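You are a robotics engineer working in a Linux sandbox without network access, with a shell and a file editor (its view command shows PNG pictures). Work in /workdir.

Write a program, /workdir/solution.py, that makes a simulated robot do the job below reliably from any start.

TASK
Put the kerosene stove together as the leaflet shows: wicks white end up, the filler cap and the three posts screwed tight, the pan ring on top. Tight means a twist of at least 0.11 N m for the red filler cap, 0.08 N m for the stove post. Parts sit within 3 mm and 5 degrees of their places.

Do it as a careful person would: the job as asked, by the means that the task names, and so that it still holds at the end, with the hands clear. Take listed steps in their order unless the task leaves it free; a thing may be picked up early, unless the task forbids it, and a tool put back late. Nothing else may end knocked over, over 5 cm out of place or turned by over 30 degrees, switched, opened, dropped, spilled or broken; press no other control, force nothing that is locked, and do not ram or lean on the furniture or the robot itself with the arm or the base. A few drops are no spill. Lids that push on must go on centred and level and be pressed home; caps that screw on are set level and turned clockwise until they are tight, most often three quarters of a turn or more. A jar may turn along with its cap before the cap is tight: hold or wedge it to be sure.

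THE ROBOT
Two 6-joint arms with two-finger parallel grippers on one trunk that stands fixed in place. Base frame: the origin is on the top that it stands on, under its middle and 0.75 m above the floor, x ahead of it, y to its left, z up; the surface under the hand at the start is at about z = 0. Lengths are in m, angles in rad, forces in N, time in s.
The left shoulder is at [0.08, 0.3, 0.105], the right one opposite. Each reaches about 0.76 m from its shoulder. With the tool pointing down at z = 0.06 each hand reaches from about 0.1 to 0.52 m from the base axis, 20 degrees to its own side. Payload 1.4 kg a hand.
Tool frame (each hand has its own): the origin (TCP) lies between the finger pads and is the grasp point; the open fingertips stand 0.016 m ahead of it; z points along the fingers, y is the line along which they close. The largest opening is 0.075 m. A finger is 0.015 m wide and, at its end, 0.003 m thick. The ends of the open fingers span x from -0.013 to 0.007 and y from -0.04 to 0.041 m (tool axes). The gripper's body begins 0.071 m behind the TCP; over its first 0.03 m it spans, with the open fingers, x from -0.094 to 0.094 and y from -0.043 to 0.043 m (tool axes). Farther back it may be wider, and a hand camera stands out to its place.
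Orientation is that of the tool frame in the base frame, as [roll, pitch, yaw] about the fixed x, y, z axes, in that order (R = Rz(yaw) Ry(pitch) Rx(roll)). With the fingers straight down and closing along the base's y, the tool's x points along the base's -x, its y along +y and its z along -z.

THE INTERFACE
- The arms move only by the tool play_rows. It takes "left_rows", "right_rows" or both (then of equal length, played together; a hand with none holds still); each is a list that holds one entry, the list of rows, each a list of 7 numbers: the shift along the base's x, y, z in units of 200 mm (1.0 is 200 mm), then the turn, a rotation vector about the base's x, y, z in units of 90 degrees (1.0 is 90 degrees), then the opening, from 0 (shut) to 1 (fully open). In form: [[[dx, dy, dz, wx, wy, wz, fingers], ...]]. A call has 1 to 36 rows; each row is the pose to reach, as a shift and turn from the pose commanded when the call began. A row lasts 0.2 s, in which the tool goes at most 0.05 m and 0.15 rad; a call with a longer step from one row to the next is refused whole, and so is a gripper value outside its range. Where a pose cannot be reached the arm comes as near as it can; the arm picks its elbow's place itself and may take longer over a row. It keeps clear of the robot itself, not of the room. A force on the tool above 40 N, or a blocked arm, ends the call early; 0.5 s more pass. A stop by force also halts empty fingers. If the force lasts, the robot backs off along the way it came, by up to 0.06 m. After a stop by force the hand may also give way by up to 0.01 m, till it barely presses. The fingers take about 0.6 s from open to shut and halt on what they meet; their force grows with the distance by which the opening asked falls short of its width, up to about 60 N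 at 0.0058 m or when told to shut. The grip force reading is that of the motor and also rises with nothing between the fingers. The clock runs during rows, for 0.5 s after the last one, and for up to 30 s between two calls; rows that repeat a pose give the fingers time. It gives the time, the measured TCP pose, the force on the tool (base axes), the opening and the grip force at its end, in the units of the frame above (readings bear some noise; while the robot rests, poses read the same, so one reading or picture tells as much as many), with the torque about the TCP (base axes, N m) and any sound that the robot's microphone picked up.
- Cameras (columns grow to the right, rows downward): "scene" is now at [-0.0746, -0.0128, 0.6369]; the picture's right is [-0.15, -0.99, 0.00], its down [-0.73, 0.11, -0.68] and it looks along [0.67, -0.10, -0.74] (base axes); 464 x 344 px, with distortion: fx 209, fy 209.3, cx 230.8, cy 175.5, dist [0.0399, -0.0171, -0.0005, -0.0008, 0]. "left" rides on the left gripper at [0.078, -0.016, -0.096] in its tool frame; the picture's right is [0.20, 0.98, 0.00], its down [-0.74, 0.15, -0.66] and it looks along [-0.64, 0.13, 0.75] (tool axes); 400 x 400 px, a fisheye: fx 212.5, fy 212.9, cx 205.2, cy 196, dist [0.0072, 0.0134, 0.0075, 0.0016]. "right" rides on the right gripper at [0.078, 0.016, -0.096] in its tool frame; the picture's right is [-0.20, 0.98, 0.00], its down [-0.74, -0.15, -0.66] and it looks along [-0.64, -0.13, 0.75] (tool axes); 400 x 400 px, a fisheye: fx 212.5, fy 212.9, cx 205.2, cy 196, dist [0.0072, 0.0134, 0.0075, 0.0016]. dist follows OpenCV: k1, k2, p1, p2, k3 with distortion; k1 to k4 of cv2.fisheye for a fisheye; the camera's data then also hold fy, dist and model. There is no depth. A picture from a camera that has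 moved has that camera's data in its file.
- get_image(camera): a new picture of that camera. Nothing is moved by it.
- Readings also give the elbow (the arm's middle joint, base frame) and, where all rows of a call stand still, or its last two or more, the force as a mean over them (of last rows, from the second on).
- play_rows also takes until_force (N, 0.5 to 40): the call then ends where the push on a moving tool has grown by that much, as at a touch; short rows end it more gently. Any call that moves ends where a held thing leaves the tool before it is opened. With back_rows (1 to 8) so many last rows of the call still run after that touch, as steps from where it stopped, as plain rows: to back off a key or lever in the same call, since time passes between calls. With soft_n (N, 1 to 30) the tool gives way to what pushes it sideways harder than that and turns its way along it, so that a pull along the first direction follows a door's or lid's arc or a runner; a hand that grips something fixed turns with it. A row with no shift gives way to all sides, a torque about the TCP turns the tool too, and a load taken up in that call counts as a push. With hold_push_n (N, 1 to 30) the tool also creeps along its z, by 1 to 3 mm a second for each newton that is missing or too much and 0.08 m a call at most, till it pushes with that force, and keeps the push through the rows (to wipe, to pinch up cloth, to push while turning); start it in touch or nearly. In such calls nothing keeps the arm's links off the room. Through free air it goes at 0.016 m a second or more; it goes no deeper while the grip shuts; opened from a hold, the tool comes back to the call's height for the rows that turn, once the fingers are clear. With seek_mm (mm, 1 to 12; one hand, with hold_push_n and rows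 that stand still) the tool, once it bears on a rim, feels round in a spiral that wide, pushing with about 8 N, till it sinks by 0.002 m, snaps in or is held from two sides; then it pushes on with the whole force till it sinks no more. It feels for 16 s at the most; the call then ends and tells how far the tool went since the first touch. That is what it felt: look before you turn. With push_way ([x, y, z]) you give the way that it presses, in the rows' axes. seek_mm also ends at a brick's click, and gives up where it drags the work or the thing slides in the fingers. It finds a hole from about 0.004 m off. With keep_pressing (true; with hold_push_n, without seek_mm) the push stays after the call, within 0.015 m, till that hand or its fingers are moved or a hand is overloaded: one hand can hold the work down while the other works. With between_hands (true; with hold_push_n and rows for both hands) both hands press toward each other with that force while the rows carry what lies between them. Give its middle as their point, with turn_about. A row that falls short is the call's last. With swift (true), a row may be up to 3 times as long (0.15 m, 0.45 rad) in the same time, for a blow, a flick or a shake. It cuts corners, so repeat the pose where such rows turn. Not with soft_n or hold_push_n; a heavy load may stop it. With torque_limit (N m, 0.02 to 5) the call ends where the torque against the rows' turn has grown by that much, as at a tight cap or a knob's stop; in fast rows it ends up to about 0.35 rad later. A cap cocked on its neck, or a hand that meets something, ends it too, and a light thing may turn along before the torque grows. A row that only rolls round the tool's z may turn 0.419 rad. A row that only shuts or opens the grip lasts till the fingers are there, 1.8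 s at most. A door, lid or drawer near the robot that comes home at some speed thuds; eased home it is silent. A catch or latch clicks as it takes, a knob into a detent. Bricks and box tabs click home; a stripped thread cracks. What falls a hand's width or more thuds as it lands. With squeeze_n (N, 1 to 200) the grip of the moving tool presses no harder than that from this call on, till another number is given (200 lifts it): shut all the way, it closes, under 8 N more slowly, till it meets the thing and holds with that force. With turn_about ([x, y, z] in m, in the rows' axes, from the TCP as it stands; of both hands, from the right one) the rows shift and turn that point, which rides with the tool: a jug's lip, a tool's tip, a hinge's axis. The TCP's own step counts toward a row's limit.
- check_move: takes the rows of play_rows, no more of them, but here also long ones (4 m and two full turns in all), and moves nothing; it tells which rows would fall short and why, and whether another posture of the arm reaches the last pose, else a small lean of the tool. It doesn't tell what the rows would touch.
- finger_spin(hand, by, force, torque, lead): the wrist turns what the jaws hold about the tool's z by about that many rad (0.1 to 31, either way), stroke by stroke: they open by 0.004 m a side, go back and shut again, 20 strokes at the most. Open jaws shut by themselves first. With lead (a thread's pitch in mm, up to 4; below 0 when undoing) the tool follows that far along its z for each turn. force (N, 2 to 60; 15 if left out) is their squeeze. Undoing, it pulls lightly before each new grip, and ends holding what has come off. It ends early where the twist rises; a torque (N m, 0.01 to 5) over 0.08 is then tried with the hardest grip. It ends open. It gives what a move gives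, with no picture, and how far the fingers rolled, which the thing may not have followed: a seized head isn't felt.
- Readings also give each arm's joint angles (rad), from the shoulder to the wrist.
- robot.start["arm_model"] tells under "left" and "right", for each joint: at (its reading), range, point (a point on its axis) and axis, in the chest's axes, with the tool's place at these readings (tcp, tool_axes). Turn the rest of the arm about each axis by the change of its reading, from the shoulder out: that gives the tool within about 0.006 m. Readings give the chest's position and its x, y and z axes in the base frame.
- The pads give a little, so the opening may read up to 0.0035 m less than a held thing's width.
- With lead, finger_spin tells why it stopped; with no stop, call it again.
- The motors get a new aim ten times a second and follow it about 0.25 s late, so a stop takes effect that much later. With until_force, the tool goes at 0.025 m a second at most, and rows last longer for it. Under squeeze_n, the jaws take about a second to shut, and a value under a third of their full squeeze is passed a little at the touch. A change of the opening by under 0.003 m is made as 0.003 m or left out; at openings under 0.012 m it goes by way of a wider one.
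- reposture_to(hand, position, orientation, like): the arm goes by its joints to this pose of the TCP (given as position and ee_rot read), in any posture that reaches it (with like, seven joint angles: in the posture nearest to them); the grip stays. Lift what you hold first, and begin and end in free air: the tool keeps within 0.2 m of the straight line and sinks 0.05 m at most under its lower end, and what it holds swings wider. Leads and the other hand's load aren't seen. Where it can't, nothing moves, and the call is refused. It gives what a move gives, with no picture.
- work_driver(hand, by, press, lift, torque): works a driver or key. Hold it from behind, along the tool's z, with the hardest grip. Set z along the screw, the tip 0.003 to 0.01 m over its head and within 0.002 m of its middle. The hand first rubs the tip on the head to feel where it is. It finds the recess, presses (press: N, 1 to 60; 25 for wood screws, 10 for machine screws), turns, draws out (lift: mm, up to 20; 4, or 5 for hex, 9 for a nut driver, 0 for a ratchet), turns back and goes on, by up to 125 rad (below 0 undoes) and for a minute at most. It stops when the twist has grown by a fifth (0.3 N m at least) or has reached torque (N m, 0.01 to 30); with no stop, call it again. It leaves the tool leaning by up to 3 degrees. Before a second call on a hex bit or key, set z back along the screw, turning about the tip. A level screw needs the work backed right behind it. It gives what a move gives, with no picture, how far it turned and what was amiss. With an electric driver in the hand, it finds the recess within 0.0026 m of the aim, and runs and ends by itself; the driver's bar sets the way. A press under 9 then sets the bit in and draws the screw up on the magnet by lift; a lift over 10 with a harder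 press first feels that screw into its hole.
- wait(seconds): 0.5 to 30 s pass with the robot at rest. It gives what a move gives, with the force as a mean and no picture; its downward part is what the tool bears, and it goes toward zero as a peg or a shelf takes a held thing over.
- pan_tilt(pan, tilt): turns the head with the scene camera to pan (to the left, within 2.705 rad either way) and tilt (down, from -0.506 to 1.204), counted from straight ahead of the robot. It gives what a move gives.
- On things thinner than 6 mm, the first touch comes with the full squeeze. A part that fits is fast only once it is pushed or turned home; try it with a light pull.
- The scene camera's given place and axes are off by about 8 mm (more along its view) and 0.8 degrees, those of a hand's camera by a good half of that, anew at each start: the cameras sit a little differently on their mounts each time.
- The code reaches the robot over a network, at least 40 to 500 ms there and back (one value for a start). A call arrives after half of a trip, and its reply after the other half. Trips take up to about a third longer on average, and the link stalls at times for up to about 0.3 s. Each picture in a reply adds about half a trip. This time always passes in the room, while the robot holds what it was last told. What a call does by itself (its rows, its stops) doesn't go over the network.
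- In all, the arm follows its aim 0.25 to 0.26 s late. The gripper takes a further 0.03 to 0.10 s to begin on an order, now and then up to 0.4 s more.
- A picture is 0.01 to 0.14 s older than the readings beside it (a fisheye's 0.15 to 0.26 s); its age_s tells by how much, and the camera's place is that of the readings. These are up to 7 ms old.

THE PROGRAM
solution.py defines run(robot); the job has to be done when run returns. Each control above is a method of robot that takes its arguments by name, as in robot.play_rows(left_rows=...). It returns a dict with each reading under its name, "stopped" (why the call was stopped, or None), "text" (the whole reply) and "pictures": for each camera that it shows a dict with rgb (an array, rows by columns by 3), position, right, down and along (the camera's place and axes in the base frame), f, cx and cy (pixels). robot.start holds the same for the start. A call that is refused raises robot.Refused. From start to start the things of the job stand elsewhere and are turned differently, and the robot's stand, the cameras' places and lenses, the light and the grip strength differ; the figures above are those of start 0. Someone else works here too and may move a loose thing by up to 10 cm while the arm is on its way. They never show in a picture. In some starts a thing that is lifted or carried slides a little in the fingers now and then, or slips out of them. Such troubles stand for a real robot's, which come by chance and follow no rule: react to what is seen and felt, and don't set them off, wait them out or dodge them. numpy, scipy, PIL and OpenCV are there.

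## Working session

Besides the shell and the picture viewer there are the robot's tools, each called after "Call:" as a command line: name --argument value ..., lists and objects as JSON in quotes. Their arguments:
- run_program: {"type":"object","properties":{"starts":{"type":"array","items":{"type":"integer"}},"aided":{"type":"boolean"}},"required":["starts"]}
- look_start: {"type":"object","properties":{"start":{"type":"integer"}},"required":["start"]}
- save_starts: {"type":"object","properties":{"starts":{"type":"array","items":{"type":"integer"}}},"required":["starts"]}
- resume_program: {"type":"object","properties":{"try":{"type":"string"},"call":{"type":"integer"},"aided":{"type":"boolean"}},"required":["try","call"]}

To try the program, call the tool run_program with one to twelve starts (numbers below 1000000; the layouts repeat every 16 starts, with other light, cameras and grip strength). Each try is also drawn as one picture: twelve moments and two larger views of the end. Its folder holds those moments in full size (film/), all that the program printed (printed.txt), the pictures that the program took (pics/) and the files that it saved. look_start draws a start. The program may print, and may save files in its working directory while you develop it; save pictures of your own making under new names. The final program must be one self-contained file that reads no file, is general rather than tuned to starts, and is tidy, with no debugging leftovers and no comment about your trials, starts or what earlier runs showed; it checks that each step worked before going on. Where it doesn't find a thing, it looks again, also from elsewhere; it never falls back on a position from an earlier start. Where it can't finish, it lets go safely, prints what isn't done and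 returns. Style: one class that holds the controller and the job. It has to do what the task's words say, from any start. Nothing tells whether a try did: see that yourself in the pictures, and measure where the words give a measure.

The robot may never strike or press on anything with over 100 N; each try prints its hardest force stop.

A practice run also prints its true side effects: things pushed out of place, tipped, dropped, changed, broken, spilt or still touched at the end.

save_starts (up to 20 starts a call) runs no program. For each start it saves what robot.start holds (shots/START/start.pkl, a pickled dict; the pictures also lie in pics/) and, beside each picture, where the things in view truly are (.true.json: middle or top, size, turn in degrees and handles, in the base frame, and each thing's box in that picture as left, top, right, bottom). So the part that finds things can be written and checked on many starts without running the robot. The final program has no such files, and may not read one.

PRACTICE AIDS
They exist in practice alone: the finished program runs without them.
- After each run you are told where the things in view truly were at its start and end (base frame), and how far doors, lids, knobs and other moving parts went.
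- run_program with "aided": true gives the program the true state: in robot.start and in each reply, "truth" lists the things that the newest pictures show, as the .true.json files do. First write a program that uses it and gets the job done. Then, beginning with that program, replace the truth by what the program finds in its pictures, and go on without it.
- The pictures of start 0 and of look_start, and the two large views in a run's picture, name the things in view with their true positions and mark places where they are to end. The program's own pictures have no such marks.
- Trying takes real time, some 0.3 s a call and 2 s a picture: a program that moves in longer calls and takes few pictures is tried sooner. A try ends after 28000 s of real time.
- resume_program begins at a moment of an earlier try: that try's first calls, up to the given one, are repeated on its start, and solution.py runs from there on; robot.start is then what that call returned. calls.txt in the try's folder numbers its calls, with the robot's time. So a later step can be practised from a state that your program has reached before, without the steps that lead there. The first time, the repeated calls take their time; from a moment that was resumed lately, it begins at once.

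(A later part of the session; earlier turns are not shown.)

```bash
cd /workdir && cat src/c_fit.py src/d_arm.py
```

```text
# Matching outlines to pictures

def outline(body, view, spacing):
    """Points and directions along the edges that a body could show to a camera."""
    eye = within(body.pose, spot(view.pose))
    points, ways = [np.zeros((0, 3))], [np.zeros((0, 3))]

    def steps(length, middle, least):
        n = int(np.clip(length * view.focal[0] / np.linalg.norm(eye - middle) / spacing, least, 90))
        return (np.arange(n) + 0.5) / n

    def line(a, b):
        share = steps(np.linalg.norm(b - a), (a + b) / 2, 1)
        points.append(a + np.outer(share, b - a))
        ways.append(np.tile(unit(b - a), (len(share), 1)))

    for d in body.shape.drums:
        for key, z, r in (("b", d.z0, d.r0), ("t", d.z1, d.r1), ("j", d.z0, d.bore0), ("i", d.z1, d.bore1)):
            if key in d.edges:
                angle = 2 * np.pi * steps(2 * np.pi * r, [d.x, d.y, z], 8)
                points.append(polar(r, angle, z) + [d.x, d.y, 0])
                ways.append(polar(1, angle + np.pi / 2))
        reach = np.hypot(eye[0] - d.x, eye[1] - d.y)
        if "s" in d.edges and reach > 1.1 * d.r0:
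            for side in (-1, 1):
                angle = np.arctan2(eye[1] - d.y, eye[0] - d.x) + side * np.arccos(d.r0 / reach)
                line(polar(d.r0, angle, d.z0) + [d.x, d.y, 0], polar(d.r1, angle, d.z1) + [d.x, d.y, 0])
    for a, b in body.shape.lines:
        line(a, b)
    return placed(body.pose, np.vstack(points)), np.vstack(ways) @ body.pose[:3, :3].T


def hidden(points, eye, bodies):
    """Which points lie behind one of the bodies, seen from the eye."""
    out = np.zeros(len(points), bool)
    for body in bodies:
        x, y, z0, z1, outer, bore = body.shape.solids[:, :, None]
        start, slack = within(body.pose, points), 0.0004 - body.halo
        way = within(body.pose, eye) - start
        rise = np.where(np.abs(way[:, 2]) < 1e-6, 1e-6, way[:, 2])
        a, b = (z0 + slack - start[:, 2]) / rise, (z1 - slack - start[:, 2]) / rise
        first, last = np.maximum(np.minimum(a, b), 0), np.minimum(np.maximum(a, b), 1)
        px, py = start[:, 0] - x, start[:, 1] - y
        nearest = np.clip(-(px * way[:, 0] + py * way[:, 1]) / (way[:, 0] ** 2 + way[:, 1] ** 2 + 1e-12), first, last)
        radius = [np.hypot(px + t * way[:, 0], py + t * way[:, 1]) for t in (nearest, first, last)]
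        out |= ((first < last) & (radius[0] < outer - slack) & (np.maximum(*radius[1:]) > bore + slack)).any(0)
    return out


def shown(body, view, world, spacing=4.0):
    """The part of a body's outline that no body hides."""
    points, ways = outline(body, view, spacing)
    keep = ~hidden(points, spot(view.pose), [body] + [other for other in world if other is not body])
    return points[keep], ways[keep]


def across(view, points, ways):
    pixels = project(view, points)
    along = unit(project(view, points + 1e-4 * ways) - pixels)
    return pixels, np.stack([-along[..., 1], along[..., 0]], -1)


def agreement(view, points, ways, changes, blur):
    """How well an outline lies on the picture's edges after each of the given changes of pose."""
    field = cv2.GaussianBlur(view.grain, (0, 0), blur) * view.free[..., None]
    total = np.zeros(len(changes))
    for i in range(0, len(changes) if len(points) else 0, 1000):
        part = changes[i:i + 1000]
        pixels, n = across(view, placed(part, points), ways @ part[:, :3, :3].transpose(0, 2, 1))
        seen = sample(field, pixels)
        total[i:i + 1000] = (seen[..., 0] * (n[..., 0] ** 2 - n[..., 1] ** 2) + 2 * seen[..., 1] * n[..., 0] * n[..., 1]).sum(1)
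    return total


def support(body, poses, views, world, blur=1.0, spacing=4.0):
    """How well the views agree with a body in each of the trial poses."""
    changes = poses @ inverse(body.pose)
    return sum(agreement(view, *shown(body, view, world, spacing), changes, blur) for view in views)


def best_pose(body, poses, views, world, blur=1.0, spacing=4.0):
    return poses[support(body, poses, views, world, blur, spacing).argmax()]


def shared_edges(view, earlier):
    """For each pixel, how much of its edge an earlier picture of the same camera has too."""
    return np.clip((view.grain * earlier.grain).sum(2) / ((view.grain ** 2).sum(2) + 0.02), 0, 1)[..., None]


def best_camera(view, poses, bodies, world, blur=1.0, spacing=6.0):
    """That of the camera's trial poses from which the bodies agree best with its picture."""
    points, ways = map(np.vstack, zip(*[shown(body, view, world, spacing) for body in bodies]))
    return poses[agreement(view, points, ways, view.pose @ inverse(poses), blur).argmax()]


def nearest_edges(view, pixels, normals, reach):
    """How far along its normal each outline point is from an edge in the picture, and that edge's strength."""
    steps = np.arange(-reach - 1, reach + 1.01, 0.25)
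    side = np.c_[normals[:, 1], -normals[:, 0]]
    spots = pixels[:, None] + normals[:, None] * steps[:, None]
    profile = sum(sample(view.smooth, spots + k * side[:, None], cv2.INTER_CUBIC) for k in (-1.2, 0, 1.2)) / 3
    slope = np.linalg.norm(profile[:, 4:] - profile[:, :-4], axis=2)
    steps = steps[3:-3]
    peak = (slope[:, 1:-1] >= slope[:, :-2]) & (slope[:, 1:-1] > slope[:, 2:])
    best = (np.sqrt(slope[:, 1:-1]) * peak * np.exp(-(steps / reach) ** 2)).argmax(1)
    row = np.arange(len(pixels))
    a, b, c = slope[row, best], slope[row, best + 1], slope[row, best + 2]
    offset = steps[best] + 0.125 * np.clip((a - c) / np.minimum(a - 2 * b + c, -1e-6), -1, 1)
    return offset, b * peak[row, best]


def spread(shift=0.0, lean=0.0, rise=None, yaw=None):
    """The covariance of a move."""
    return np.diag([shift, shift, shift if rise is None else rise, lean, lean, lean if yaw is None else yaw]) ** 2 + 1e-12 * AXES


def fit(views, bodies, spreads, world, reaches, believed=None):
    """Moves cameras and bodies together, each within its spread, until the outlines lie on the pictures' edges.

    Each body may also look a little thicker or thinner than it is. Each thing is left with the covariance of its
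    pose (doubt) and the counts of its visible and matched outline points.
    """
    things = views + bodies
    stiffness = block_diag(*[block_diag(np.linalg.inv(covariance), 0.0003 ** -2) for covariance in spreads])
    total = np.zeros((len(things), 7))
    if believed is not None:
        total[-1, :6] = move_between(believed, bodies[-1].pose)
    for reach in reaches:
        slopes, gaps, weights = [np.zeros((0, len(things), 7))], [[]], [[]]
        for v, view in enumerate(views):
            for b, body in enumerate(bodies, len(views)):
                points, ways = shown(body, view, world)
                keep = in_sight(view, points)
                points = points[keep]
                outward = unit(within(body.pose, points) * [1, 1, 0]) @ body.pose[:3, :3].T * (body.kind != "tank")
                points = points + total[b, 6] * outward
                pixels, normals = across(view, points, ways[keep])
                gap, strength = nearest_edges(view, pixels, normals, reach)
                pull = np.stack([((project(view, points + 1e-5 * e) - pixels) * normals).sum(1) for e in np.eye(3)], 1) / 1e-5
                slope = np.zeros((len(points), len(things), 7))
                slope[:, v, :6] = -np.c_[pull, np.cross(points - spot(view.pose), pull)]
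                slope[:, b] = np.c_[pull, np.cross(points - spot(body.pose), pull), (pull * outward).sum(1)]
                slopes.append(slope)
                gaps.append(gap)
                weights.append(np.clip((strength - 3) / 10, 0, 1))
        slopes, gaps, weights = np.vstack(slopes).reshape(-1, total.size), np.concatenate(gaps), np.concatenate(weights)
        step = np.zeros(total.size)
        for k in range(6):
            trust = weights / (1 + ((gaps - slopes @ step) / (reach * (0.6 if k < 2 else 0.3))) ** 2) / 0.8 ** 2
            normal = (slopes.T * trust) @ slopes + stiffness
            step = np.linalg.solve(normal, (slopes.T * trust) @ gaps - stiffness @ total.ravel())
        total += step.reshape(-1, 7)
        for thing, move in zip(things, step.reshape(-1, 7)):
            thing.pose = moved(thing.pose, move[:6])
    good = (np.abs(gaps - slopes @ step) < 0.8) & (weights > 0.2)
    doubt = np.linalg.inv(normal)
    for i, thing in enumerate(things):
        own = slice(7 * i, 7 * i + 6)
        mine = slopes[:, own].any(1)
        thing.doubt, thing.visible, thing.matched = doubt[own, own], mine.sum(), good[mine].sum()


def track(body, views, world, covariance):
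    """Finds a body near its believed pose: tries many poses, closer and closer, then fits the best of them."""
    believed, root, best = body.pose, np.linalg.cholesky(covariance), np.zeros(6)
    spacing = np.clip(60 * np.sqrt(body.shape.radius * body.shape.height) + 2, 3, 7)
    scatter = np.random.default_rng(0).normal(size=(4, 4000, 6)) * np.linspace(0, 1, 4000)[:, None] ** 0.3
    for steps, scale, blur in zip(scatter, (2.5, 1.2, 0.5, 0.2), (1.8, 1.3, 1.0, 0.8)):
        trials = best + scale * steps
        poses = moved(believed, trials @ root.T)
        choice = (support(body, poses, views, world, blur, spacing) - 1.5 * np.log1p((trials ** 2).sum(1) / 3)).argmax()
        best, body.pose = trials[choice], poses[choice]
    fit(views, [body], [spread()] * len(views) + [covariance * max(1, best @ best / 6)], world, (2.5, 2, 1.5, 1.5), believed)


# The arms. Joint angles are always as read; true_chain() tells where they really put the arm.

FULL_GAP = 0.075
FRICTION = np.array([0.007, 0.020, 0.016, 0.015, 0.016, 0.017])
STICTION = np.array([0.010, 0.016, 0.016, 0.013, 0.008, 0.007])
KICK_SCATTER = np.array([0.004, 0.002, 0.002, 0.0015, 0.001, 0.001])
# An arm's errors: the joints' offsets, their sag for each metre of lever, the camera's seat and the base's seat.
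USUAL_ERRORS = np.array([[0] * 6, [0, 0.03, 0, 0.15, 0.1, 0], [0] * 6, [0] * 6])
ERROR_SPREAD = np.array([[0.04, 0.06, 0.08, 0.08, 0.05, 0.05], [0, 0.05, 0.05, 0.1, 0.1, 0],
                         [0.004] * 3 + [0.009] * 3, [0.02, 0.02, 0.01, 0.008, 0.008, 0]])
# A finger's cross-sections in the tool frame: z, x of the front and back edges, y of the inner and outer faces.
FINGER = np.array([[0.016, 0.004, -0.007, 0, 0.003], [0.008, 0.004, -0.014, 0, 0.004], [0, 0.004, -0.022, 0, 0.0055],
                   [-0.011, 0.004, -0.033, 0, 0.008], [-0.022, 0.004, -0.045, 0.001, 0.012],
                   [-0.035, 0.004, -0.06, 0.002, 0.018], [-0.048, 0.004, -0.07, 0.003, 0.025],
                   [-0.06, 0.004, -0.075, 0.004, 0.028]])
# The rest of the left hand as balls (x, y, z, radius); the right one is its mirror image.
PALM = np.array([[x, y, -0.076, 0.018] for x in (-0.01, -0.04, -0.068) for y in (-0.03, 0, 0.03)]
                + [[-0.045, 0, z, 0.033] for z in (-0.105, -0.135, -0.17)]
                + [[x, -0.01, -0.122, 0.013] for x in (0, 0.025, 0.05)] + [[0.083, -0.016, -0.11, 0.021]])
TRUNK = np.array([[0.005, 0, 0.06], [-0.09, 0, 0.3]])


def read_pose(reply, hand):
    return make_pose(reply[hand + "_position"], Rotation.from_euler("xyz", reply[hand + "_ee_rot"]).as_matrix())


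def make_arm(start, hand):
    model = {key: np.array(value, float) for key, value in start["arm_model"][hand].items()}
    chest = make_pose(start["chest position"], np.array(start["chest axes"]).T)
    used = np.linalg.norm(model["axis"], axis=1) > 0.5
    arm = Data(hand=hand, side=1 if hand == "left" else -1, rest=model["at"][used], limits=model["range"][used].T,
               pivots=placed(chest, model["point"][used]), axes=unit(model["axis"][used]) @ chest[:3, :3].T,
               tool=chest @ make_pose(model["tcp"], Rotation.from_matrix(model["tool_axes"].T).as_matrix()),
               mount=inverse(read_pose(start, hand)) @ camera_pose(start["pictures"][hand]),
               errors=USUAL_ERRORS, sightings=[], bias=np.eye(4), caution=0.0, adrift=False, droop=np.zeros(6),
               stiction=np.array([STICTION] * 2), gap=start[hand + "_finger_gap"], held=None, grip=None)
    screws = np.zeros((6, 4, 4))
    screws[:, :3, :3] = np.cross(np.eye(3), arm.axes[:, None])
    screws[:, :3, 3] = np.cross(arm.pivots, arm.axes)
    arm.screws = screws
    arm.q = arm.aim = joints_for(arm, read_pose(start, hand), arm.rest, as_read=True)[0]
    arm.opening = arm.ordered = min(arm.gap, FULL_GAP)
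    return arm


def chain(arm, q):
    """The tool's pose, the joints' pivots and the joints' axes for any stack of joint angles."""
    angle = (q - arm.rest)[..., None, None]
    steps = np.eye(4) + np.sin(angle) * arm.screws + (1 - np.cos(angle)) * (arm.screws @ arm.screws)
    for j in range(1, 6):
        steps[..., j, :, :] = steps[..., j - 1, :, :] @ steps[..., j, :, :]
    rots = steps[..., :3, :3]
    return steps[..., 5, :, :] @ arm.tool, (rots @ arm.pivots[..., None])[..., 0] + spot(steps), (rots @ arm.axes[..., None])[..., 0]


def true_chain(arm, q):
    pose, pivots, axes = chain(arm, q)
    weight = 0.4 * spot(pose) + 0.6 * pivots[..., 5, :]
    pose, pivots, axes = chain(arm, q + arm.errors[0] - arm.errors[1] * np.cross(axes, weight[..., None, :] - pivots)[..., 2])
    base = arm.bias @ moved(make_pose(arm.pivots[0]), arm.errors[3]) @ make_pose(-arm.pivots[0])
    return base @ pose, placed(base, pivots), axes @ base[:3, :3].T


def tool_pose(arm, q=None):
    return true_chain(arm, arm.q if q is None else q)[0]


def eye_pose(arm, q=None):
    return tool_pose(arm, q) @ moved(arm.mount, arm.errors[2])


def jacobian(point, pivots, axes):
    return np.swapaxes(np.concatenate([np.cross(axes, point[..., None, :] - pivots), axes], -1), -1, -2)


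def joints_for(arm, poses, seed=None, as_read=False):
    """The joint angles for a stack of tool poses, and how far they stay from the joints' limits (negative: out of reach)."""
    q = np.broadcast_to(arm.rest if seed is None else seed, poses.shape[:-2] + (6,)).copy()
    if seed is None:
        wrist = placed(poses, np.array([[-0.045, 0, -0.17]]))[..., 0, :] - arm.pivots[0]
        q[..., 0] = np.arctan2(wrist[..., 1], wrist[..., 0]) * arm.axes[0, 2]
    for _ in range(25):
        now, pivots, axes = (chain if as_read else true_chain)(arm, q)
        miss, slope = move_between(now, poses), jacobian(spot(now), pivots, axes)
        if np.abs(miss).max() < 1e-5:
            break
        back = np.swapaxes(slope, -1, -2)
        step = (back @ np.linalg.solve(slope @ back + 1e-4 * AXES, miss[..., None]))[..., 0]
        q += step / np.maximum(1, np.abs(step).max(-1, keepdims=True) / 0.4)
    margin = np.minimum(q - arm.limits[0], arm.limits[1] - q).min(-1)
    return q, np.where(np.abs(miss).max(-1) < 5e-4, margin, -1.0)


def effort(arm, path):
    """The size of each step along a path of joint angles; 2 is the most that one row may take."""
    steps = move_between(chain(arm, path[:-1])[0], chain(arm, path[1:])[0])
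    return np.maximum(np.linalg.norm(steps[:, :3], axis=1) / 0.025, np.linalg.norm(steps[:, 3:], axis=1) / 0.075)


def finger_points(gap, side):
    """Balls (x, y, z, radius) that stand for one finger, in the tool frame."""
    return np.array([[x, side * (gap / 2 + (inner + outer) / 2), z, (outer - inner) / 2]
                     for z, front, back, inner, outer in FINGER for half in [min(outer - inner, front - back) / 2]
                     for x in np.linspace(front - half, back + half, int(2 + (front - back) / 0.018))])


def hand_balls(arm, gap):
    return np.vstack([finger_points(gap, -1), finger_points(gap, 1), PALM * [1, arm.side, 1, 1]])


def arm_balls(arm, q, local, thickness=0.05):
    """The middles and radii of the given balls that ride on the tool, and of balls along the forearm and wrist."""
    pose, pivots, _ = true_chain(arm, q)
    forearm = [pivots[..., 2, :] + share * (pivots[..., 3, :] - pivots[..., 2, :]) for share in (0, 0.33, 0.67, 1)]
    links = np.stack(forearm + [pivots[..., 4, :]], -2)
    return np.concatenate([placed(pose, local[:, :3]), links], -2), np.r_[local[:, 3], [thickness] * 5]


def self_room(arm, q):
    """How far the hand and its camera are from where the robot stops them for fear of its upper arm or its trunk."""
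    pose, pivots, _ = chain(arm, q)
    points, gaps = placed(pose, np.array([[0.083, -0.016 * arm.side, -0.11], [-0.045, 0, -0.064]])), []
    for foot, top, radii in ((pivots[..., 1:2, :], pivots[..., 2:3, :], [0.065, 0.128]), (*TRUNK, [0.05, 0.09])):
        share = np.clip(((points - foot) * (top - foot)).sum(-1) / ((top - foot) ** 2).sum(-1), 0, 1)
        gaps.append(np.linalg.norm(points - foot - share[..., None] * (top - foot), axis=-1) - radii)
    return np.minimum(*gaps).min(-1)


def hand_pieces(arm):
    """The corners of convex pieces that enclose the hand, in the base frame."""
    pose, margin = tool_pose(arm), 0.002
    for side in (-1, 1):
        corners = np.array([[[x, side * (arm.gap / 2 + y), z + margin] for x in (front + margin, back - margin)
                             for y in (inner - margin, outer + margin)] for z, front, back, inner, outer in FINGER])
        for a, b in zip(corners, corners[1:]):
            yield placed(pose, np.vstack([a, b]))
    ball = unit(grid(*[(axis, 1, 1) for axis in AXES[:3]])[:, :3])
    for middle, radius in zip(*arm_balls(arm, arm.q, PALM[:-4] * [1, arm.side, 1, 1])):
        yield middle + 1.25 * radius * ball
```

```bash
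cd /workdir && cat src/e_find.py src/f_parts.py
```

```text
# Finding things

BOARD_LEVEL = 0.009
RACK_LEVEL = 0.027
SYMMETRY = {"post": 60 * DEG, "ring": 120 * DEG}


def board_grid(step):
    """Places on the work top within reach of the arms."""
    return grid((AXES[0], 0.27, step), (AXES[1], 0.52, step))[:, :3] + [0.37, 0, 0]


def find_tank(view, yaw=0.0, span=np.pi):
    """The tank as the scene camera shows it: a green ring round a burner that isn't green."""
    red, green, blue = cv2.GaussianBlur(view.rgb, (0, 0), 1).transpose(2, 0, 1)
    paint = np.clip((green - 1.05 * red) / (green + 10) * 5, 0, 1) * (green > 0.85 * blue)
    places = board_grid(0.006) + BOARD_LEVEL * UP
    ring = np.linspace(0, 2 * np.pi, 24, endpoint=False)
    top, burner, beside = [sample(paint, project(view, places[:, None] + polar(r, ring, z))).mean(1)
                           for r, z in ((0.102, 0.058), (0.045, 0.1), (0.15, 0.03))]
    score = top - burner - beside
    if score.max() < 0.2:
        return None
    tank = make_body("tank", yawed(yaw, places[score.argmax()]))
    tank.pose = best_pose(tank, moved(tank.pose, grid((AXES[0], 0.016, 0.002), (AXES[1], 0.016, 0.002))), [view], [], 0.7, 2)
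    tank.pose = best_yaw(tank, [view], span, 2)
    fit([view], [tank], [spread(), spread(0.005, rise=0.005, yaw=0.05)], [], (2, 1.5, 1.5))
    tank.pose[2, 3] = BOARD_LEVEL
    return tank


def best_yaw(body, views, span, spacing):
    trials = [make_body(body.kind, body.pose @ yawed(angle)) for angle in np.arange(-span, span, 2 * DEG)]
    scores = [sum(agreement(view, *shown(trial, view, [], spacing), np.eye(4)[None], 0.7)[0] for view in views) for trial in trials]
    return trials[np.argmax(scores)].pose


def register(view, marks, world, span):
    """Corrects a camera's pose, which may be off by the given angle, by the tank and other marks; tells whether it could."""
    right, down = np.pad(view.pose[:3, :2].T, ((0, 0), (3, 0)))
    moves = grid((right, span, 0.5 * DEG), (down, span, 0.5 * DEG), (AXES[2], 0.1 * span, 0.01))
    spreads = [spread(0.2 * span, 0.5 * span)] + [spread()] * len(marks)
    view.pose = best_camera(view, moved(view.pose, moves), marks, world, 1.2)
    fit([view], marks, spreads, world, (5, 4, 3, 3, 2))
    round_tank = marks[0].pose @ yawed(np.arange(-2 * span, 2 * span, 0.5 * DEG)) @ inverse(marks[0].pose)
    view.pose = best_camera(view, round_tank @ view.pose, marks, world, 0.8, 3)
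    fit([view], marks, spreads, world, (3, 2, 2, 1.5, 1.5))
    return view.matched > max(80, 0.5 * view.visible)


def scan(kind, views, world, places):
    """For each place, how well the views agree with an upright part there."""
    score = np.zeros(len(places))
    tiles = np.round(places[:, :2] / 0.08) @ [1, 100]
    for tile in np.unique(tiles):
        mine = tiles == tile
        body = make_body(kind, make_pose(places[mine].mean(0)))
        count = 20
        for view in views:
            points, ways = shown(body, view, world, 5 + 70 * body.shape.radius)
            visible = in_sight(view, points).sum()
            if visible > 0.3 * len(points):
                score[mine] += agreement(view, points, ways, make_pose(places[mine] - spot(body.pose)), 1.5)
                count += visible
        score[mine] /= count ** 0.75
    return score


def white_tips(views, world, places):
    """For each place, how clearly the views show an upright wick there: a white end on a brass tube."""
    total, count = np.zeros(len(places)), 0.12 * len(views)
    for view in views:
        colour = np.log(view.smooth + 15)
        side = 0.0085 * unit(np.cross(places - spot(view.pose), UP))
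        tip, tube, left, right = [sample(colour, project(view, places + z * UP + s * side)).T
                                  for z, s in ((0.058, 0), (0.044, 0), (0.058, -1), (0.058, 1))]
        contrast = np.min([tip[2] - tube[2], tip[2] - left[2], tip[2] - right[2], tube[0] - tube[2] - tip[0] + tip[2]], 0)
        seen = in_sight(view, places + 0.055 * UP) & ~hidden(places + 0.055 * UP, spot(view.pose), world)
        total += seen * np.clip(contrast / 0.35, 0, 1)
        count += seen
    return total / count


def certainty(body, views, world):
    """How clearly the views show a part's outline where it is believed to be; over 0.4 or so, it is there."""
    visible = sum(in_sight(view, shown(body, view, world)[0]).sum() for view in views)
    return support(body, body.pose[None], views, world, 0.7)[0] / (visible + 10)


def refine(body, views, world, span):
    """Corrects the place of an upright part, which may be off by the given distance."""
    trials = moved(body.pose, grid((AXES[0], span, 0.001), (AXES[1], span, 0.001)))
    score = support(body, trials, views, world, 0.8, 3)
    if body.kind == "wick":
        score *= 0.2 + white_tips(views, [other for other in world if other is not body], spot(trials))
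    body.pose = trials[score.argmax()]
    if body.kind in SYMMETRY:
        body.pose = best_yaw(body, views, SYMMETRY[body.kind] / 2, 3)
    fit(views, [body], [spread(0.001 * (len(views) > 1)) for _ in views] + [spread(0.003, rise=0, yaw=0.03)], world, (3, 2, 1.5))


def find_parts(kind, count, views, world):
    """Up to so many parts of a kind that stand on the board, or in the rack."""
    size, racked = SHAPES[kind].radius, kind == "wick"
    places = board_grid(0.0025 if racked else 0.004) + (BOARD_LEVEL + RACK_LEVEL * racked) * UP
    places = places[distance_to([body for body in world if body.kind != "rack"], places + 0.01 * UP) > min(0.8 * size + 0.004, 0.05)]
    score = white_tips(views, world, places) if racked else scan(kind, views, world, places)
    found = []
    for _ in range(count + 3):
        body = make_body(kind, make_pose(places[score.argmax()]))
        score[np.linalg.norm(places - spot(body.pose), axis=1) < size + 0.018] = -1
        refine(body, [Data(**vars(view)) for view in views], world + found, 0.004)
        if (white_tips(views, world + found, spot(body.pose)[None])[0] if racked else certainty(body, views, world + found)) > 0.35:
            found.append(body)
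        if len(found) == count:
            break
    return found


def calibrate(arm):
    """Finds an arm's errors from its sightings, the joint angles at which its camera's pose is known."""
    q, poses, doubts = map(np.array, zip(*arm.sightings))
    scales = np.linalg.inv(np.linalg.cholesky(doubts + spread(0.0006, 0.002)))

    def misfit(x):
        arm.errors = USUAL_ERRORS + x.reshape(4, 6) * ERROR_SPREAD
        return np.r_[x, (scales @ move_between(eye_pose(arm, q), poses)[..., None]).ravel()]

    misfit(least_squares(misfit, np.zeros(24), loss="soft_l1", f_scale=2, ftol=1e-4).x)


# Where the hands look from at first: degrees aside of the tank, then the rest of StoveBuilder.posture's arguments.
LOOKOUTS = [(0, 0.27, 0.25, 27, 0, 0), (-14, 0.34, 0.27, 35, 30, 0), (0, 0.37, 0.21, 22, 0, -30),
            (14, 0.40, 0.26, 33, -25, 25), (38, 0.36, 0.22, 25, -35, 0), (45, 0.22, 0.20, 15, -20, 0)]
# Where they look from for a missing thing: degrees outward of straight ahead, reach, height and pitch.
SEARCH_POSTS = [(aside, *rest) for aside in (-55, -30, -5, 20) for rest in ((0.19, 0.19, 12), (0.26, 0.25, 27), (0.35, 0.22, 24))]
# The point between the fingertips that holds things, in the tool frame.
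PINCH = np.array([-0.003, 0, 0.008])
# The twist that cap and posts are given, in N m: well over what the task asks for.
TIGHT = 0.18


def way_of_holding(name, height, width, opening, pitches, levels, play, wall=0.0, turns=0, squeeze=35, levers=(0.01, 0.003)):
    """How a part is held and put in its place.

    It is pinched at a height, on its axis or on its wall. The levels are those of its foot above the board: where it
    is brought to, where it meets its guide, where the hand stops lowering it and where it is seated. The levers tell
    how much a lean and a turn count against its play.
    """
    over, entry, rest, seat = levels
    return Data(name=name, height=height, width=width, opening=opening, release=(width + opening) / 2, play=play, wall=wall,
                pitches=np.array(pitches) * DEG, over=over, entry=entry, rest=rest, seat=seat, turns=turns, squeeze=squeeze,
                levers=levers)


HOLDS = {
    "cap": way_of_holding("filler cap", 0.013, 0.029, 0.048, (20, 26, 32), (0.1, 0.072, 0.066, 0.06), 0.0008, turns=3),
    "wick": way_of_holding("wick", 0.046, 0.009, 0.027, (20, 25, 30), (0.128, 0.1, 0.08, 0.06), 0.0006),
    "narrow": way_of_holding("narrow sleeve", 0.074, 0.055, 0.073, (22, 28, 34), (0.145, 0.109, 0.1, 0.1), 0.0012),
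    "wide": way_of_holding("wide sleeve", 0.076, 0.0028, 0.022, (34, 39, 45), (0.2, 0.107, 0.1, 0.1), 0.0012, wall=0.048,
                           levers=(0.025, 0.003)),
    "spreader": way_of_holding("flame spreader", 0.021, 0.0145, 0.032, (22, 28, 34), (0.215, 0.185, 0.178, 0.178), 0.001),
    "post": way_of_holding("post", 0.124, 0.015, 0.040, (28, 35, 42, 50), (0.105, 0.0765, 0.069, 0.0636), 0.0007, turns=4),
    "shield": way_of_holding("heat shield", 0.086, 0.003, 0.022, (42, 46, 50), (0.228, 0.107, 0.1, 0.1), 0.0012, wall=0.0605,
                             levers=(0.03, 0.003)),
    "ring": way_of_holding("pan ring", 0.014, 0.004, 0.024, (34, 40, 46, 52), (0.243, 0.2156, 0.2036, 0.2036), 0.0007, squeeze=60,
                           levers=(0.037, 0.066)),
}
# The leaflet's steps: each part and its place on the tank.
STEPS = ([("cap", NECK)] + [("wick", WICK_HOLES[i]) for i in (5, 0, 4, 1, 3, 2)]
         + [(kind, np.zeros(3)) for kind in ("narrow", "wide", "spreader")]
         + [("post", stud) for stud in STUDS] + [(kind, np.zeros(3)) for kind in ("shield", "ring")])
```

```bash
cd /workdir && cat src/g_move.py src/h_look.py
```

```text
class StoveBuilder:
    """Drives both arms and does the job. Steps raise RuntimeError when they can't go on."""

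    def __init__(self, robot):
        self.robot = robot
        self.reply = robot.start
        self.arms = [make_arm(robot.start, hand) for hand in ("left", "right")]
        self.chance = np.random.default_rng(0)
        self.tank = None
        self.loose = []
        self.fitted = []

    # Moving the arms

    def other(self, arm):
        return self.arms[arm is self.arms[0]]

    def read(self, reply):
        self.reply = reply
        for arm in self.arms:
            arm.q = joints_for(arm, read_pose(reply, arm.hand), arm.q, as_read=True)[0]
            arm.gap = reply[arm.hand + "_finger_gap"]

    def grips(self, arm, body):
        return 0.55 * HOLDS[body.kind].width < arm.gap < HOLDS[body.kind].width + 0.005

    def play(self, arm, aims, **options):
        """Sets the fingers, then sends joint aims as rows and takes over the readings; tells whether all rows ran."""
        aims = np.clip(aims, arm.limits[0] + 0.005, arm.limits[1] - 0.005)
        aims, arm.ordered = np.vstack([arm.aim] * (1 + (arm.opening != arm.ordered)) + [aims]), arm.opening
        splits = (effort(arm, aims) / (5.6 if options.get("swift") else 1.9)).astype(int)
        aims = np.vstack([np.linspace(a, b, n + 2)[1:] for a, b, n in zip(aims, aims[1:], splits)])
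        for i in range(0, len(aims), 36):
            moves = move_between(chain(arm, arm.aim)[0], chain(arm, aims[i:i + 36])[0]) / np.repeat([0.2, np.pi / 2], 3)
            rows = np.c_[moves, np.full(len(moves), arm.opening / FULL_GAP)]
            reply = self.robot.play_rows(**{arm.hand + "_rows": [rows.tolist()]}, **options)
            self.read(reply)
            if arm.held and arm.ordered == 0 and not self.grips(arm, arm.held):
                name, arm.held, arm.aim = HOLDS[arm.held.kind].name, None, arm.q if reply["stopped"] else aims[i:i + 36][-1]
                raise RuntimeError(f"the {name} slipped out of the {arm.hand} hand")
            if any("out of reach" in key for key in reply):
                arm.aim, arm.adrift, arm.caution = arm.q, True, min(arm.caution + 0.008, 0.016)
                self.regain(arm)
                return False
            if reply["stopped"]:
                arm.aim, arm.adrift = arm.q, False
                return False
            arm.aim = aims[i:i + 36][-1]
        return True

    def regain(self, arm):
        """After a row has fallen short, makes the pose as read the commanded one again, if the robot allows it here."""
        try:
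            reply = self.robot.reposture_to(hand=arm.hand, position=self.reply[arm.hand + "_position"],
                                            orientation=self.reply[arm.hand + "_ee_rot"], like=self.reply[arm.hand + "_joint angles"])
        except self.robot.Refused:
            return
        arm.aim, arm.adrift = arm.q, False
        self.read(reply)

    def follow(self, arm, path, pace, free=True, **options):
        """Moves along a dense path of joint angles, easing in and out and leading each joint by its friction."""
        reached = np.r_[0, np.cumsum(effort(arm, path) + 1e-9)]
        rows = np.arange(int(reached[-1] / pace + 4.6)) + 0.5
        done = np.r_[0, np.cumsum(np.minimum(1, np.minimum(rows / 3, rows[::-1] / 4)))]
        path = np.stack([np.interp(done / done[-1] * reached[-1], reached, angle) for angle in path.T], 1)
        speed = np.diff(path, axis=0)
        way = np.tanh(speed / (0.1 * np.abs(speed).max(1, keepdims=True) + 1e-9))
        aims = np.vstack([path[1:] + FRICTION * way, [path[-1] + FRICTION * way[-1]] * 2, path[-1]]) + arm.droop
        if not self.play(arm, np.vstack([(arm.aim + aims[0]) / 2, aims]), **options):
            return False
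        slid = free & (np.abs(way[-2:].mean(0)) > 0.9) & (np.abs(path[-1] - path[0]) > 0.04)
        arm.droop += 0.4 * slid * np.clip(path[-1] - arm.q, -0.04, 0.04)
        return True

    def trace(self, arm, poses, pace, **options):
        path, margin = joints_for(arm, poses, arm.q)
        if margin[1:].min() < -0.03:
            raise RuntimeError(f"the {arm.hand} hand can't reach its goal")
        return self.follow(arm, path, pace, **options)

    def glide(self, arm, goal, pace=0.5, **options):
        """Moves the tool in a straight line."""
        now = tool_pose(arm)
        return self.trace(arm, moved(now, np.outer(np.linspace(0, 1, 12), move_between(now, goal))), pace, **options)

    def lift(self, arm, height):
        """Raises the tool straight up, as nearly as the joints allow."""
        self.follow(arm, joints_for(arm, raised(tool_pose(arm), np.linspace(0, height, 8)), arm.q)[0], 0.6)

    def settle(self, arm, goal, point, tolerance, levers=(0.01, 0.003)):
        """Brings a point of the tool over its goal by short kicks that break single joints loose."""
        weight = np.r_[1, 1, 0.15, levers[0], levers]
        choices = np.array(list(np.ndindex((2,) * 6)))[1:]
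        for kicks in range(10):
            now, pivots, axes = true_chain(arm, arm.q)
            miss = weight * move_between(now @ make_pose(point), goal @ make_pose(point))
            if np.linalg.norm(miss) < tolerance * (1 + 0.08 * kicks):
                return
            slopes = weight[:, None] * jacobian(placed(now, point), pivots, axes) * choices[:, None]
            back = slopes.transpose(0, 2, 1)
            steps = np.linalg.solve(back @ slopes + 0.015 ** 2 * AXES, back @ miss[:, None])[..., 0]
            left = miss - (slopes @ steps[..., None])[..., 0]
            risk = (left ** 2).sum(1) + ((slopes * (KICK_SCATTER + 0.3 * np.abs(steps[:, None]))) ** 2).sum((1, 2))
            step = np.clip(steps[risk.argmin()], -0.03, 0.03) * choices[risk.argmin()]
            way, before = np.sign(step), arm.q
            side = ((way > 0) * 1, np.arange(6))
            kick = way * (FRICTION + arm.stiction[side]) + step + np.clip(step, -0.008, 0.008)
            if not self.play(arm, before + arm.droop + np.array([kick, step])):
                return
            short = np.clip(way * (step - (arm.q - before)), -0.005, 0.005)
            stuck = (way != 0) & (way * (arm.q - before) < 0.0007)
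            arm.stiction[side] = np.clip(arm.stiction[side] + 0.7 * short + 0.002 * stuck, 0, STICTION + 0.015)

    def set_fingers(self, arm, opening, **options):
        arm.opening = min(opening, FULL_GAP)
        self.play(arm, arm.aim[None], **options)

    # Keeping clear

    def world(self):
        return [self.tank] + self.fitted + self.loose

    def balls(self, arm, gap):
        """Balls that stand for the hand and for what it holds, in the tool frame."""
        local = hand_balls(arm, gap)
        if arm.held:
            points = skin(arm.held.kind)
            local = np.vstack([local, np.c_[placed(arm.grip, points[:, :3]), points[:, 3]]])
        return local

    def room(self, arm, q, local, ignore=None):
        """For a stack of joint angles, the distance from the arm to the nearest thing."""
        middles, radii = arm_balls(arm, q, local)
        points = middles.reshape(-1, 3)
        gaps = np.minimum(distance_to([body for body in self.world() if body is not ignore], points),
                          points[:, 2] - BOARD_LEVEL + 0.02 * (ignore is not None))
        return np.minimum((gaps.reshape(middles.shape[:-1]) - radii).min(-1), self_room(arm, q) + 0.002 - arm.caution)

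    def elbow_room(self, arm, q, local, other_q):
        """The same, counting the other arm at its given joint angles too."""
        other = self.other(arm)
        middles, radii = arm_balls(arm, q, local, 0.07 + arm.caution)
        far_middles, far_radii = arm_balls(other, other_q, self.balls(other, other.gap)[::2], 0.07 + arm.caution)
        gaps = (cdist(middles.reshape(-1, 3), far_middles) - far_radii).min(1) - 0.02
        return np.minimum((gaps.reshape(middles.shape[:-1]) - radii).min(-1), self.room(arm, q, local))

    def travel(self, arm, goal):
        """Goes to a tool pose along a curve that is bent until it keeps clear of everything."""
        end, margin = joints_for(arm, goal)
        if margin < 0:
            raise RuntimeError(f"the {arm.hand} hand can't reach its goal")
        local, other_q = self.balls(arm, max(arm.gap, arm.opening)), self.other(arm).q
        t = np.linspace(0, 1, 25)[:, None]
        line = arm.q + t * (end - arm.q)
        swell = np.c_[3 * t * (1 - t) ** 2, 3 * t ** 2 * (1 - t)]
        ends = self.elbow_room(arm, line[[0, -1]], local, other_q)
        rise = 0.04 * min(1, np.abs(end - arm.q).max())
        wanted = np.minimum(0.028, np.minimum(ends[0] + 2 * rise * t[:, 0], ends[1] + 2 * rise * (1 - t[:, 0])))
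        bulges, width = np.zeros((1, 2, 6)), np.array([0.5, 0.5, 0.6, 0.5, 0.2, 0.2])
        for attempt in range(30):
            paths = line + swell @ bulges
            lack = np.maximum(wanted - self.elbow_room(arm, paths, local, other_q), 0)
            beyond = np.maximum(np.maximum(arm.limits[0] + 0.02 - paths, paths - arm.limits[1] + 0.02), 0)[:, 2:-2].sum((1, 2))
            best = (1e4 * (lack ** 2).sum(1) + 100 * beyond + 0.2 * (bulges ** 2).sum((1, 2))).argmin()
            if lack[best].max() < 0.004 + 0.0004 * attempt and beyond[best] == 0:
                break
            bulges = bulges[best] + self.chance.normal(size=(30, 2, 6)) * width * np.linspace(0, 1, 30)[:, None, None]
        else:
            raise RuntimeError(f"the {arm.hand} hand finds no clear way")
        if not self.follow(arm, paths[best], 1.5):
            raise RuntimeError(f"the {arm.hand} hand was stopped on its way")
        if arm.adrift:
            self.regain(arm)

    def bearing(self, arm, place):
        way = place - arm.pivots[0]
        return np.arctan2(way[..., 1], way[..., 0])

    def posture(self, arm, heading, reach, height, pitch, swing=0.0, roll=0.0):
        """A tool pose given round the arm's base; the last three angles are in degrees, mirrored for the right arm."""
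        place = arm.pivots[0] * [1, 1, 0] + polar(reach, heading, height)
        return pointing(place, heading + arm.side * swing * DEG, pitch * DEG) @ yawed(arm.side * roll * DEG)

    def park(self, arm):
        goal = self.posture(arm, 0.0, 0.26, 0.25, 30, -25)
        if np.abs(move_between(tool_pose(arm), goal)).max() > 0.05:
            self.travel(arm, goal)

    def make_way(self, arm, pose, clearance=0.04):
        """Parks the other arm if it is near a pose that this one is about to take."""
        q, local = joints_for(arm, pose)[0], self.balls(arm, FULL_GAP)
        if self.elbow_room(arm, q, local, self.other(arm).q) < min(self.room(arm, q, local), clearance):
            self.park(self.other(arm))

    # Looking

    def look(self, arm):
        """A picture from a hand's camera, with both hands masked."""
        view = make_view(self.robot.get_image(camera=arm.hand)["pictures"][arm.hand])
        view.pose, view.arm, view.q = eye_pose(arm), arm, arm.q
        for each in self.arms:
            for corners in hand_pieces(each):
                cover(view, corners)
        return view

    def learn_arms(self):
        """Finds the tank, then measures each arm's errors from pictures of it; returns those pictures."""
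        self.tank = find_tank(make_view(self.robot.start["pictures"]["scene"]))
        for arm in self.arms:
            now = tool_pose(arm)
            self.glide(arm, pointing(spot(now) + 0.1 * UP, self.bearing(arm, spot(now)), 25 * DEG), 0.7)
        if self.tank is None:
            raise RuntimeError("the tank isn't in sight")
        views = []
        for arm in self.arms:
            arm.opening = FULL_GAP
            for aside, *posture in LOOKOUTS:
                heading = self.bearing(arm, spot(self.tank.pose)) + arm.side * aside * DEG
                self.travel(arm, self.posture(arm, heading, *posture))
                view = self.look(arm)
                views.append(view)
                if register(view, [self.tank], [], (4 if arm.sightings else 9) * DEG):
                    arm.sightings.append((arm.q, view.pose, view.doubt))
                    calibrate(arm)
            if len(arm.sightings) < 4:
                raise RuntimeError(f"the {arm.hand} camera doesn't make out the tank")
        for view in views:
            view.pose = eye_pose(view.arm, view.q)
        return views

    def add_loose(self, bodies):
        self.loose += bodies
        self.loose += [make_body("rack", raised(body.pose, -RACK_LEVEL)) for body in bodies if body.kind == "wick"]

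    def survey(self, views):
        for kind in ("ring", "shield", "wide", "narrow", "spreader", "post", "cap", "wick"):
            self.add_loose(find_parts(kind, sum(step[0] == kind for step in STEPS), views, self.world()))

    def look_round(self, place):
        """Yields more and more pictures of the board, first from where a place is seen best."""
        posts = [(arm, self.posture(arm, arm.side * aside * DEG, *rest)) for arm in self.arms for aside, *rest in SEARCH_POSTS]
        posts.sort(key=lambda post: np.linalg.norm((placed(post[1], np.array([-0.06, 0, 0.1])) - place)[:2]))
        views = []
        for arm, pose in posts[:14]:
            if not arm.held and self.room(arm, joints_for(arm, pose)[0], hand_balls(arm, FULL_GAP)) > 0.02:
                arm.opening = FULL_GAP
                self.make_way(arm, pose)
                self.travel(arm, pose)
                views.append(self.look(arm))
                yield views

    def look_for(self, kind, place):
        """Searches the board for a part that isn't where it was."""
        for views in self.look_round(place):
            found = find_parts(kind, 1, views, self.world()) if len(views) in (2, 4, 7, 11) else []
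            if found:
                return self.add_loose(found)

    def watch(self, arm, focus, other_q):
        """Brings the free hand's camera to where it sees a spot from the side, across the other camera's coming view."""
        turns, backs, ups, pitches = grid((AXES[0], 60, 15), (AXES[1], 0.045, 0.03), (AXES[2], 0.06, 0.03), (AXES[3], 15, 10))[:, :4].T
        headings = self.bearing(arm, focus) + turns * DEG
        poses = pointing(focus + polar(-0.12 - backs, headings, 0.08 + ups), headings, (35 + pitches) * DEG)
        poses = np.concatenate([tool_pose(arm)[None], poses])
        q, margin = joints_for(arm, poses)
        eyes = eye_pose(arm, q)
        sight = focus - spot(eyes)
        local = (sight[:, None] @ poses[:, :3, :3])[:, 0]
        crossing = np.abs(np.cross(unit(sight * [1, 1, 0]), unit((focus - spot(eye_pose(self.other(arm), other_q[0]))) * [1, 1, 0]))[:, 2])
        score = (crossing - 6 * np.linalg.norm(sight, axis=1) + np.minimum(0.5 * unit(-sight)[:, 2], 0.3)
                 - 0.1 * np.maximum(np.abs(np.arctan2(-local[:, 0], local[:, 2]) / DEG - 16) - 9, 0)
                 - 0.1 * np.maximum(np.abs(np.arctan2(local[:, 1], local[:, 2]) / DEG) - 25, 0) - 10 * np.maximum(0.15 - margin, 0))
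        score[0] += 0.3
        best = np.argsort(-score)[:150]
        local = self.balls(arm, FULL_GAP)
        score = score[best] - 100 * np.maximum(0.02 - np.min([self.elbow_room(arm, q[best], local, each) for each in other_q], 0), 0)
        round_focus = focus + polar(0.012, np.arange(8) * np.pi / 4, 0.003)
        score -= [2 * hidden(round_focus, eye, self.world()).mean() for eye in spot(eyes[best])]
        if best[score.argmax()] > 0:
            arm.opening = FULL_GAP
            self.make_way(arm, poses[best[score.argmax()]], 0.025)
            self.travel(arm, poses[best[score.argmax()]])

    def see_stove(self, arm, span=1.5 * DEG):
        """A picture from a hand whose camera's pose is corrected by the stove's outline."""
        view = self.look(arm)
        world = self.world() + [make_body(each.held.kind, each.held.pose, 0.003) for each in self.arms if each.held]
        view.sure = register(view, [self.tank] + [body for body in self.fitted if body.kind == "post"], world, span)
        if not view.sure:
            view.pose = eye_pose(arm)
        return view

    def shift_stove(self, pose):
        """Takes the tank, with all that is fitted to it, to stand at a new place and yaw."""
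        change = yawed(yaw_of(pose), np.r_[spot(pose)[:2], BOARD_LEVEL]) @ inverse(self.tank.pose)
        for body in [self.tank] + self.fitted:
            body.pose = change @ body.pose

    def follow_stove(self, views):
        """Takes up the stove's creep, as far as corrected pictures show it."""
        poses = [eye_pose(view.arm, view.q) @ inverse(view.pose) @ self.tank.pose for view in views if view.sure]
        self.shift_stove(moved(self.tank.pose, np.sum([move_between(self.tank.pose, pose) for pose in poses + [self.tank.pose]], 0) / (len(poses) + 0.5)))

    def find_stove(self):
        """Finds the stove anew with the scene camera, from behind both hands."""
        for arm in self.arms:
            self.park(arm)
        views = [self.see_stove(arm) for arm in self.arms]
        if not any(view.sure for view in views):
            tank = find_tank(make_view(self.robot.get_image(camera="scene")["pictures"]["scene"]), yaw_of(self.tank.pose), 45 * DEG)
            if tank is None:
                raise RuntimeError("the tank isn't in sight")
            self.shift_stove(tank.pose)
            views = [self.see_stove(arm, 4 * DEG) for arm in self.arms]
        self.follow_stove(views)

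    def grip_spread(self, arm):
        """The covariance of a held part's pose: it slides and swings between the fingers more easily than across them."""
        tool, hold = tool_pose(arm), HOLDS[arm.held.kind]
        lever = spot(arm.held.pose) - placed(tool, PINCH)
        shifts = np.pad(tool[:3, :3].T, ((0, 0), (0, 3))) * [[0.0018], [0.0012], [0.0018]]
        swings = np.c_[np.cross(tool[:3, :3].T, lever), tool[:3, :3].T] * [[0.006 + 0.2 * hold.wall], [0.02], [0.006 + 0.2 * hold.wall]]
        return shifts.T @ shifts + swings.T @ swings

    def find_held(self, arm, before, behind):
        """Measures the hand and its part beside the stove, with both hands' cameras.

        The part's edges are those that its own hand's camera had before too, and that the other didn't have behind it.
        """
        body = arm.held
        body.pose = tool_pose(arm) @ arm.grip
        own, side = self.see_stove(arm), self.see_stove(self.other(arm))
        if not (own.sure or side.sure):
            raise RuntimeError("the stove isn't where it was")
        arm.bias = own.pose @ inverse(eye_pose(arm)) @ arm.bias
        own.grain = own.grain * (0.35 + 0.65 * shared_edges(own, before))
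        side.grain = side.grain * (1 - 0.8 * shared_edges(side, behind))
        body.pose = tool_pose(arm) @ arm.grip
        track(body, [own, side], self.world(), self.grip_spread(arm))
        arm.grip = inverse(tool_pose(arm)) @ body.pose
        return own, side
```

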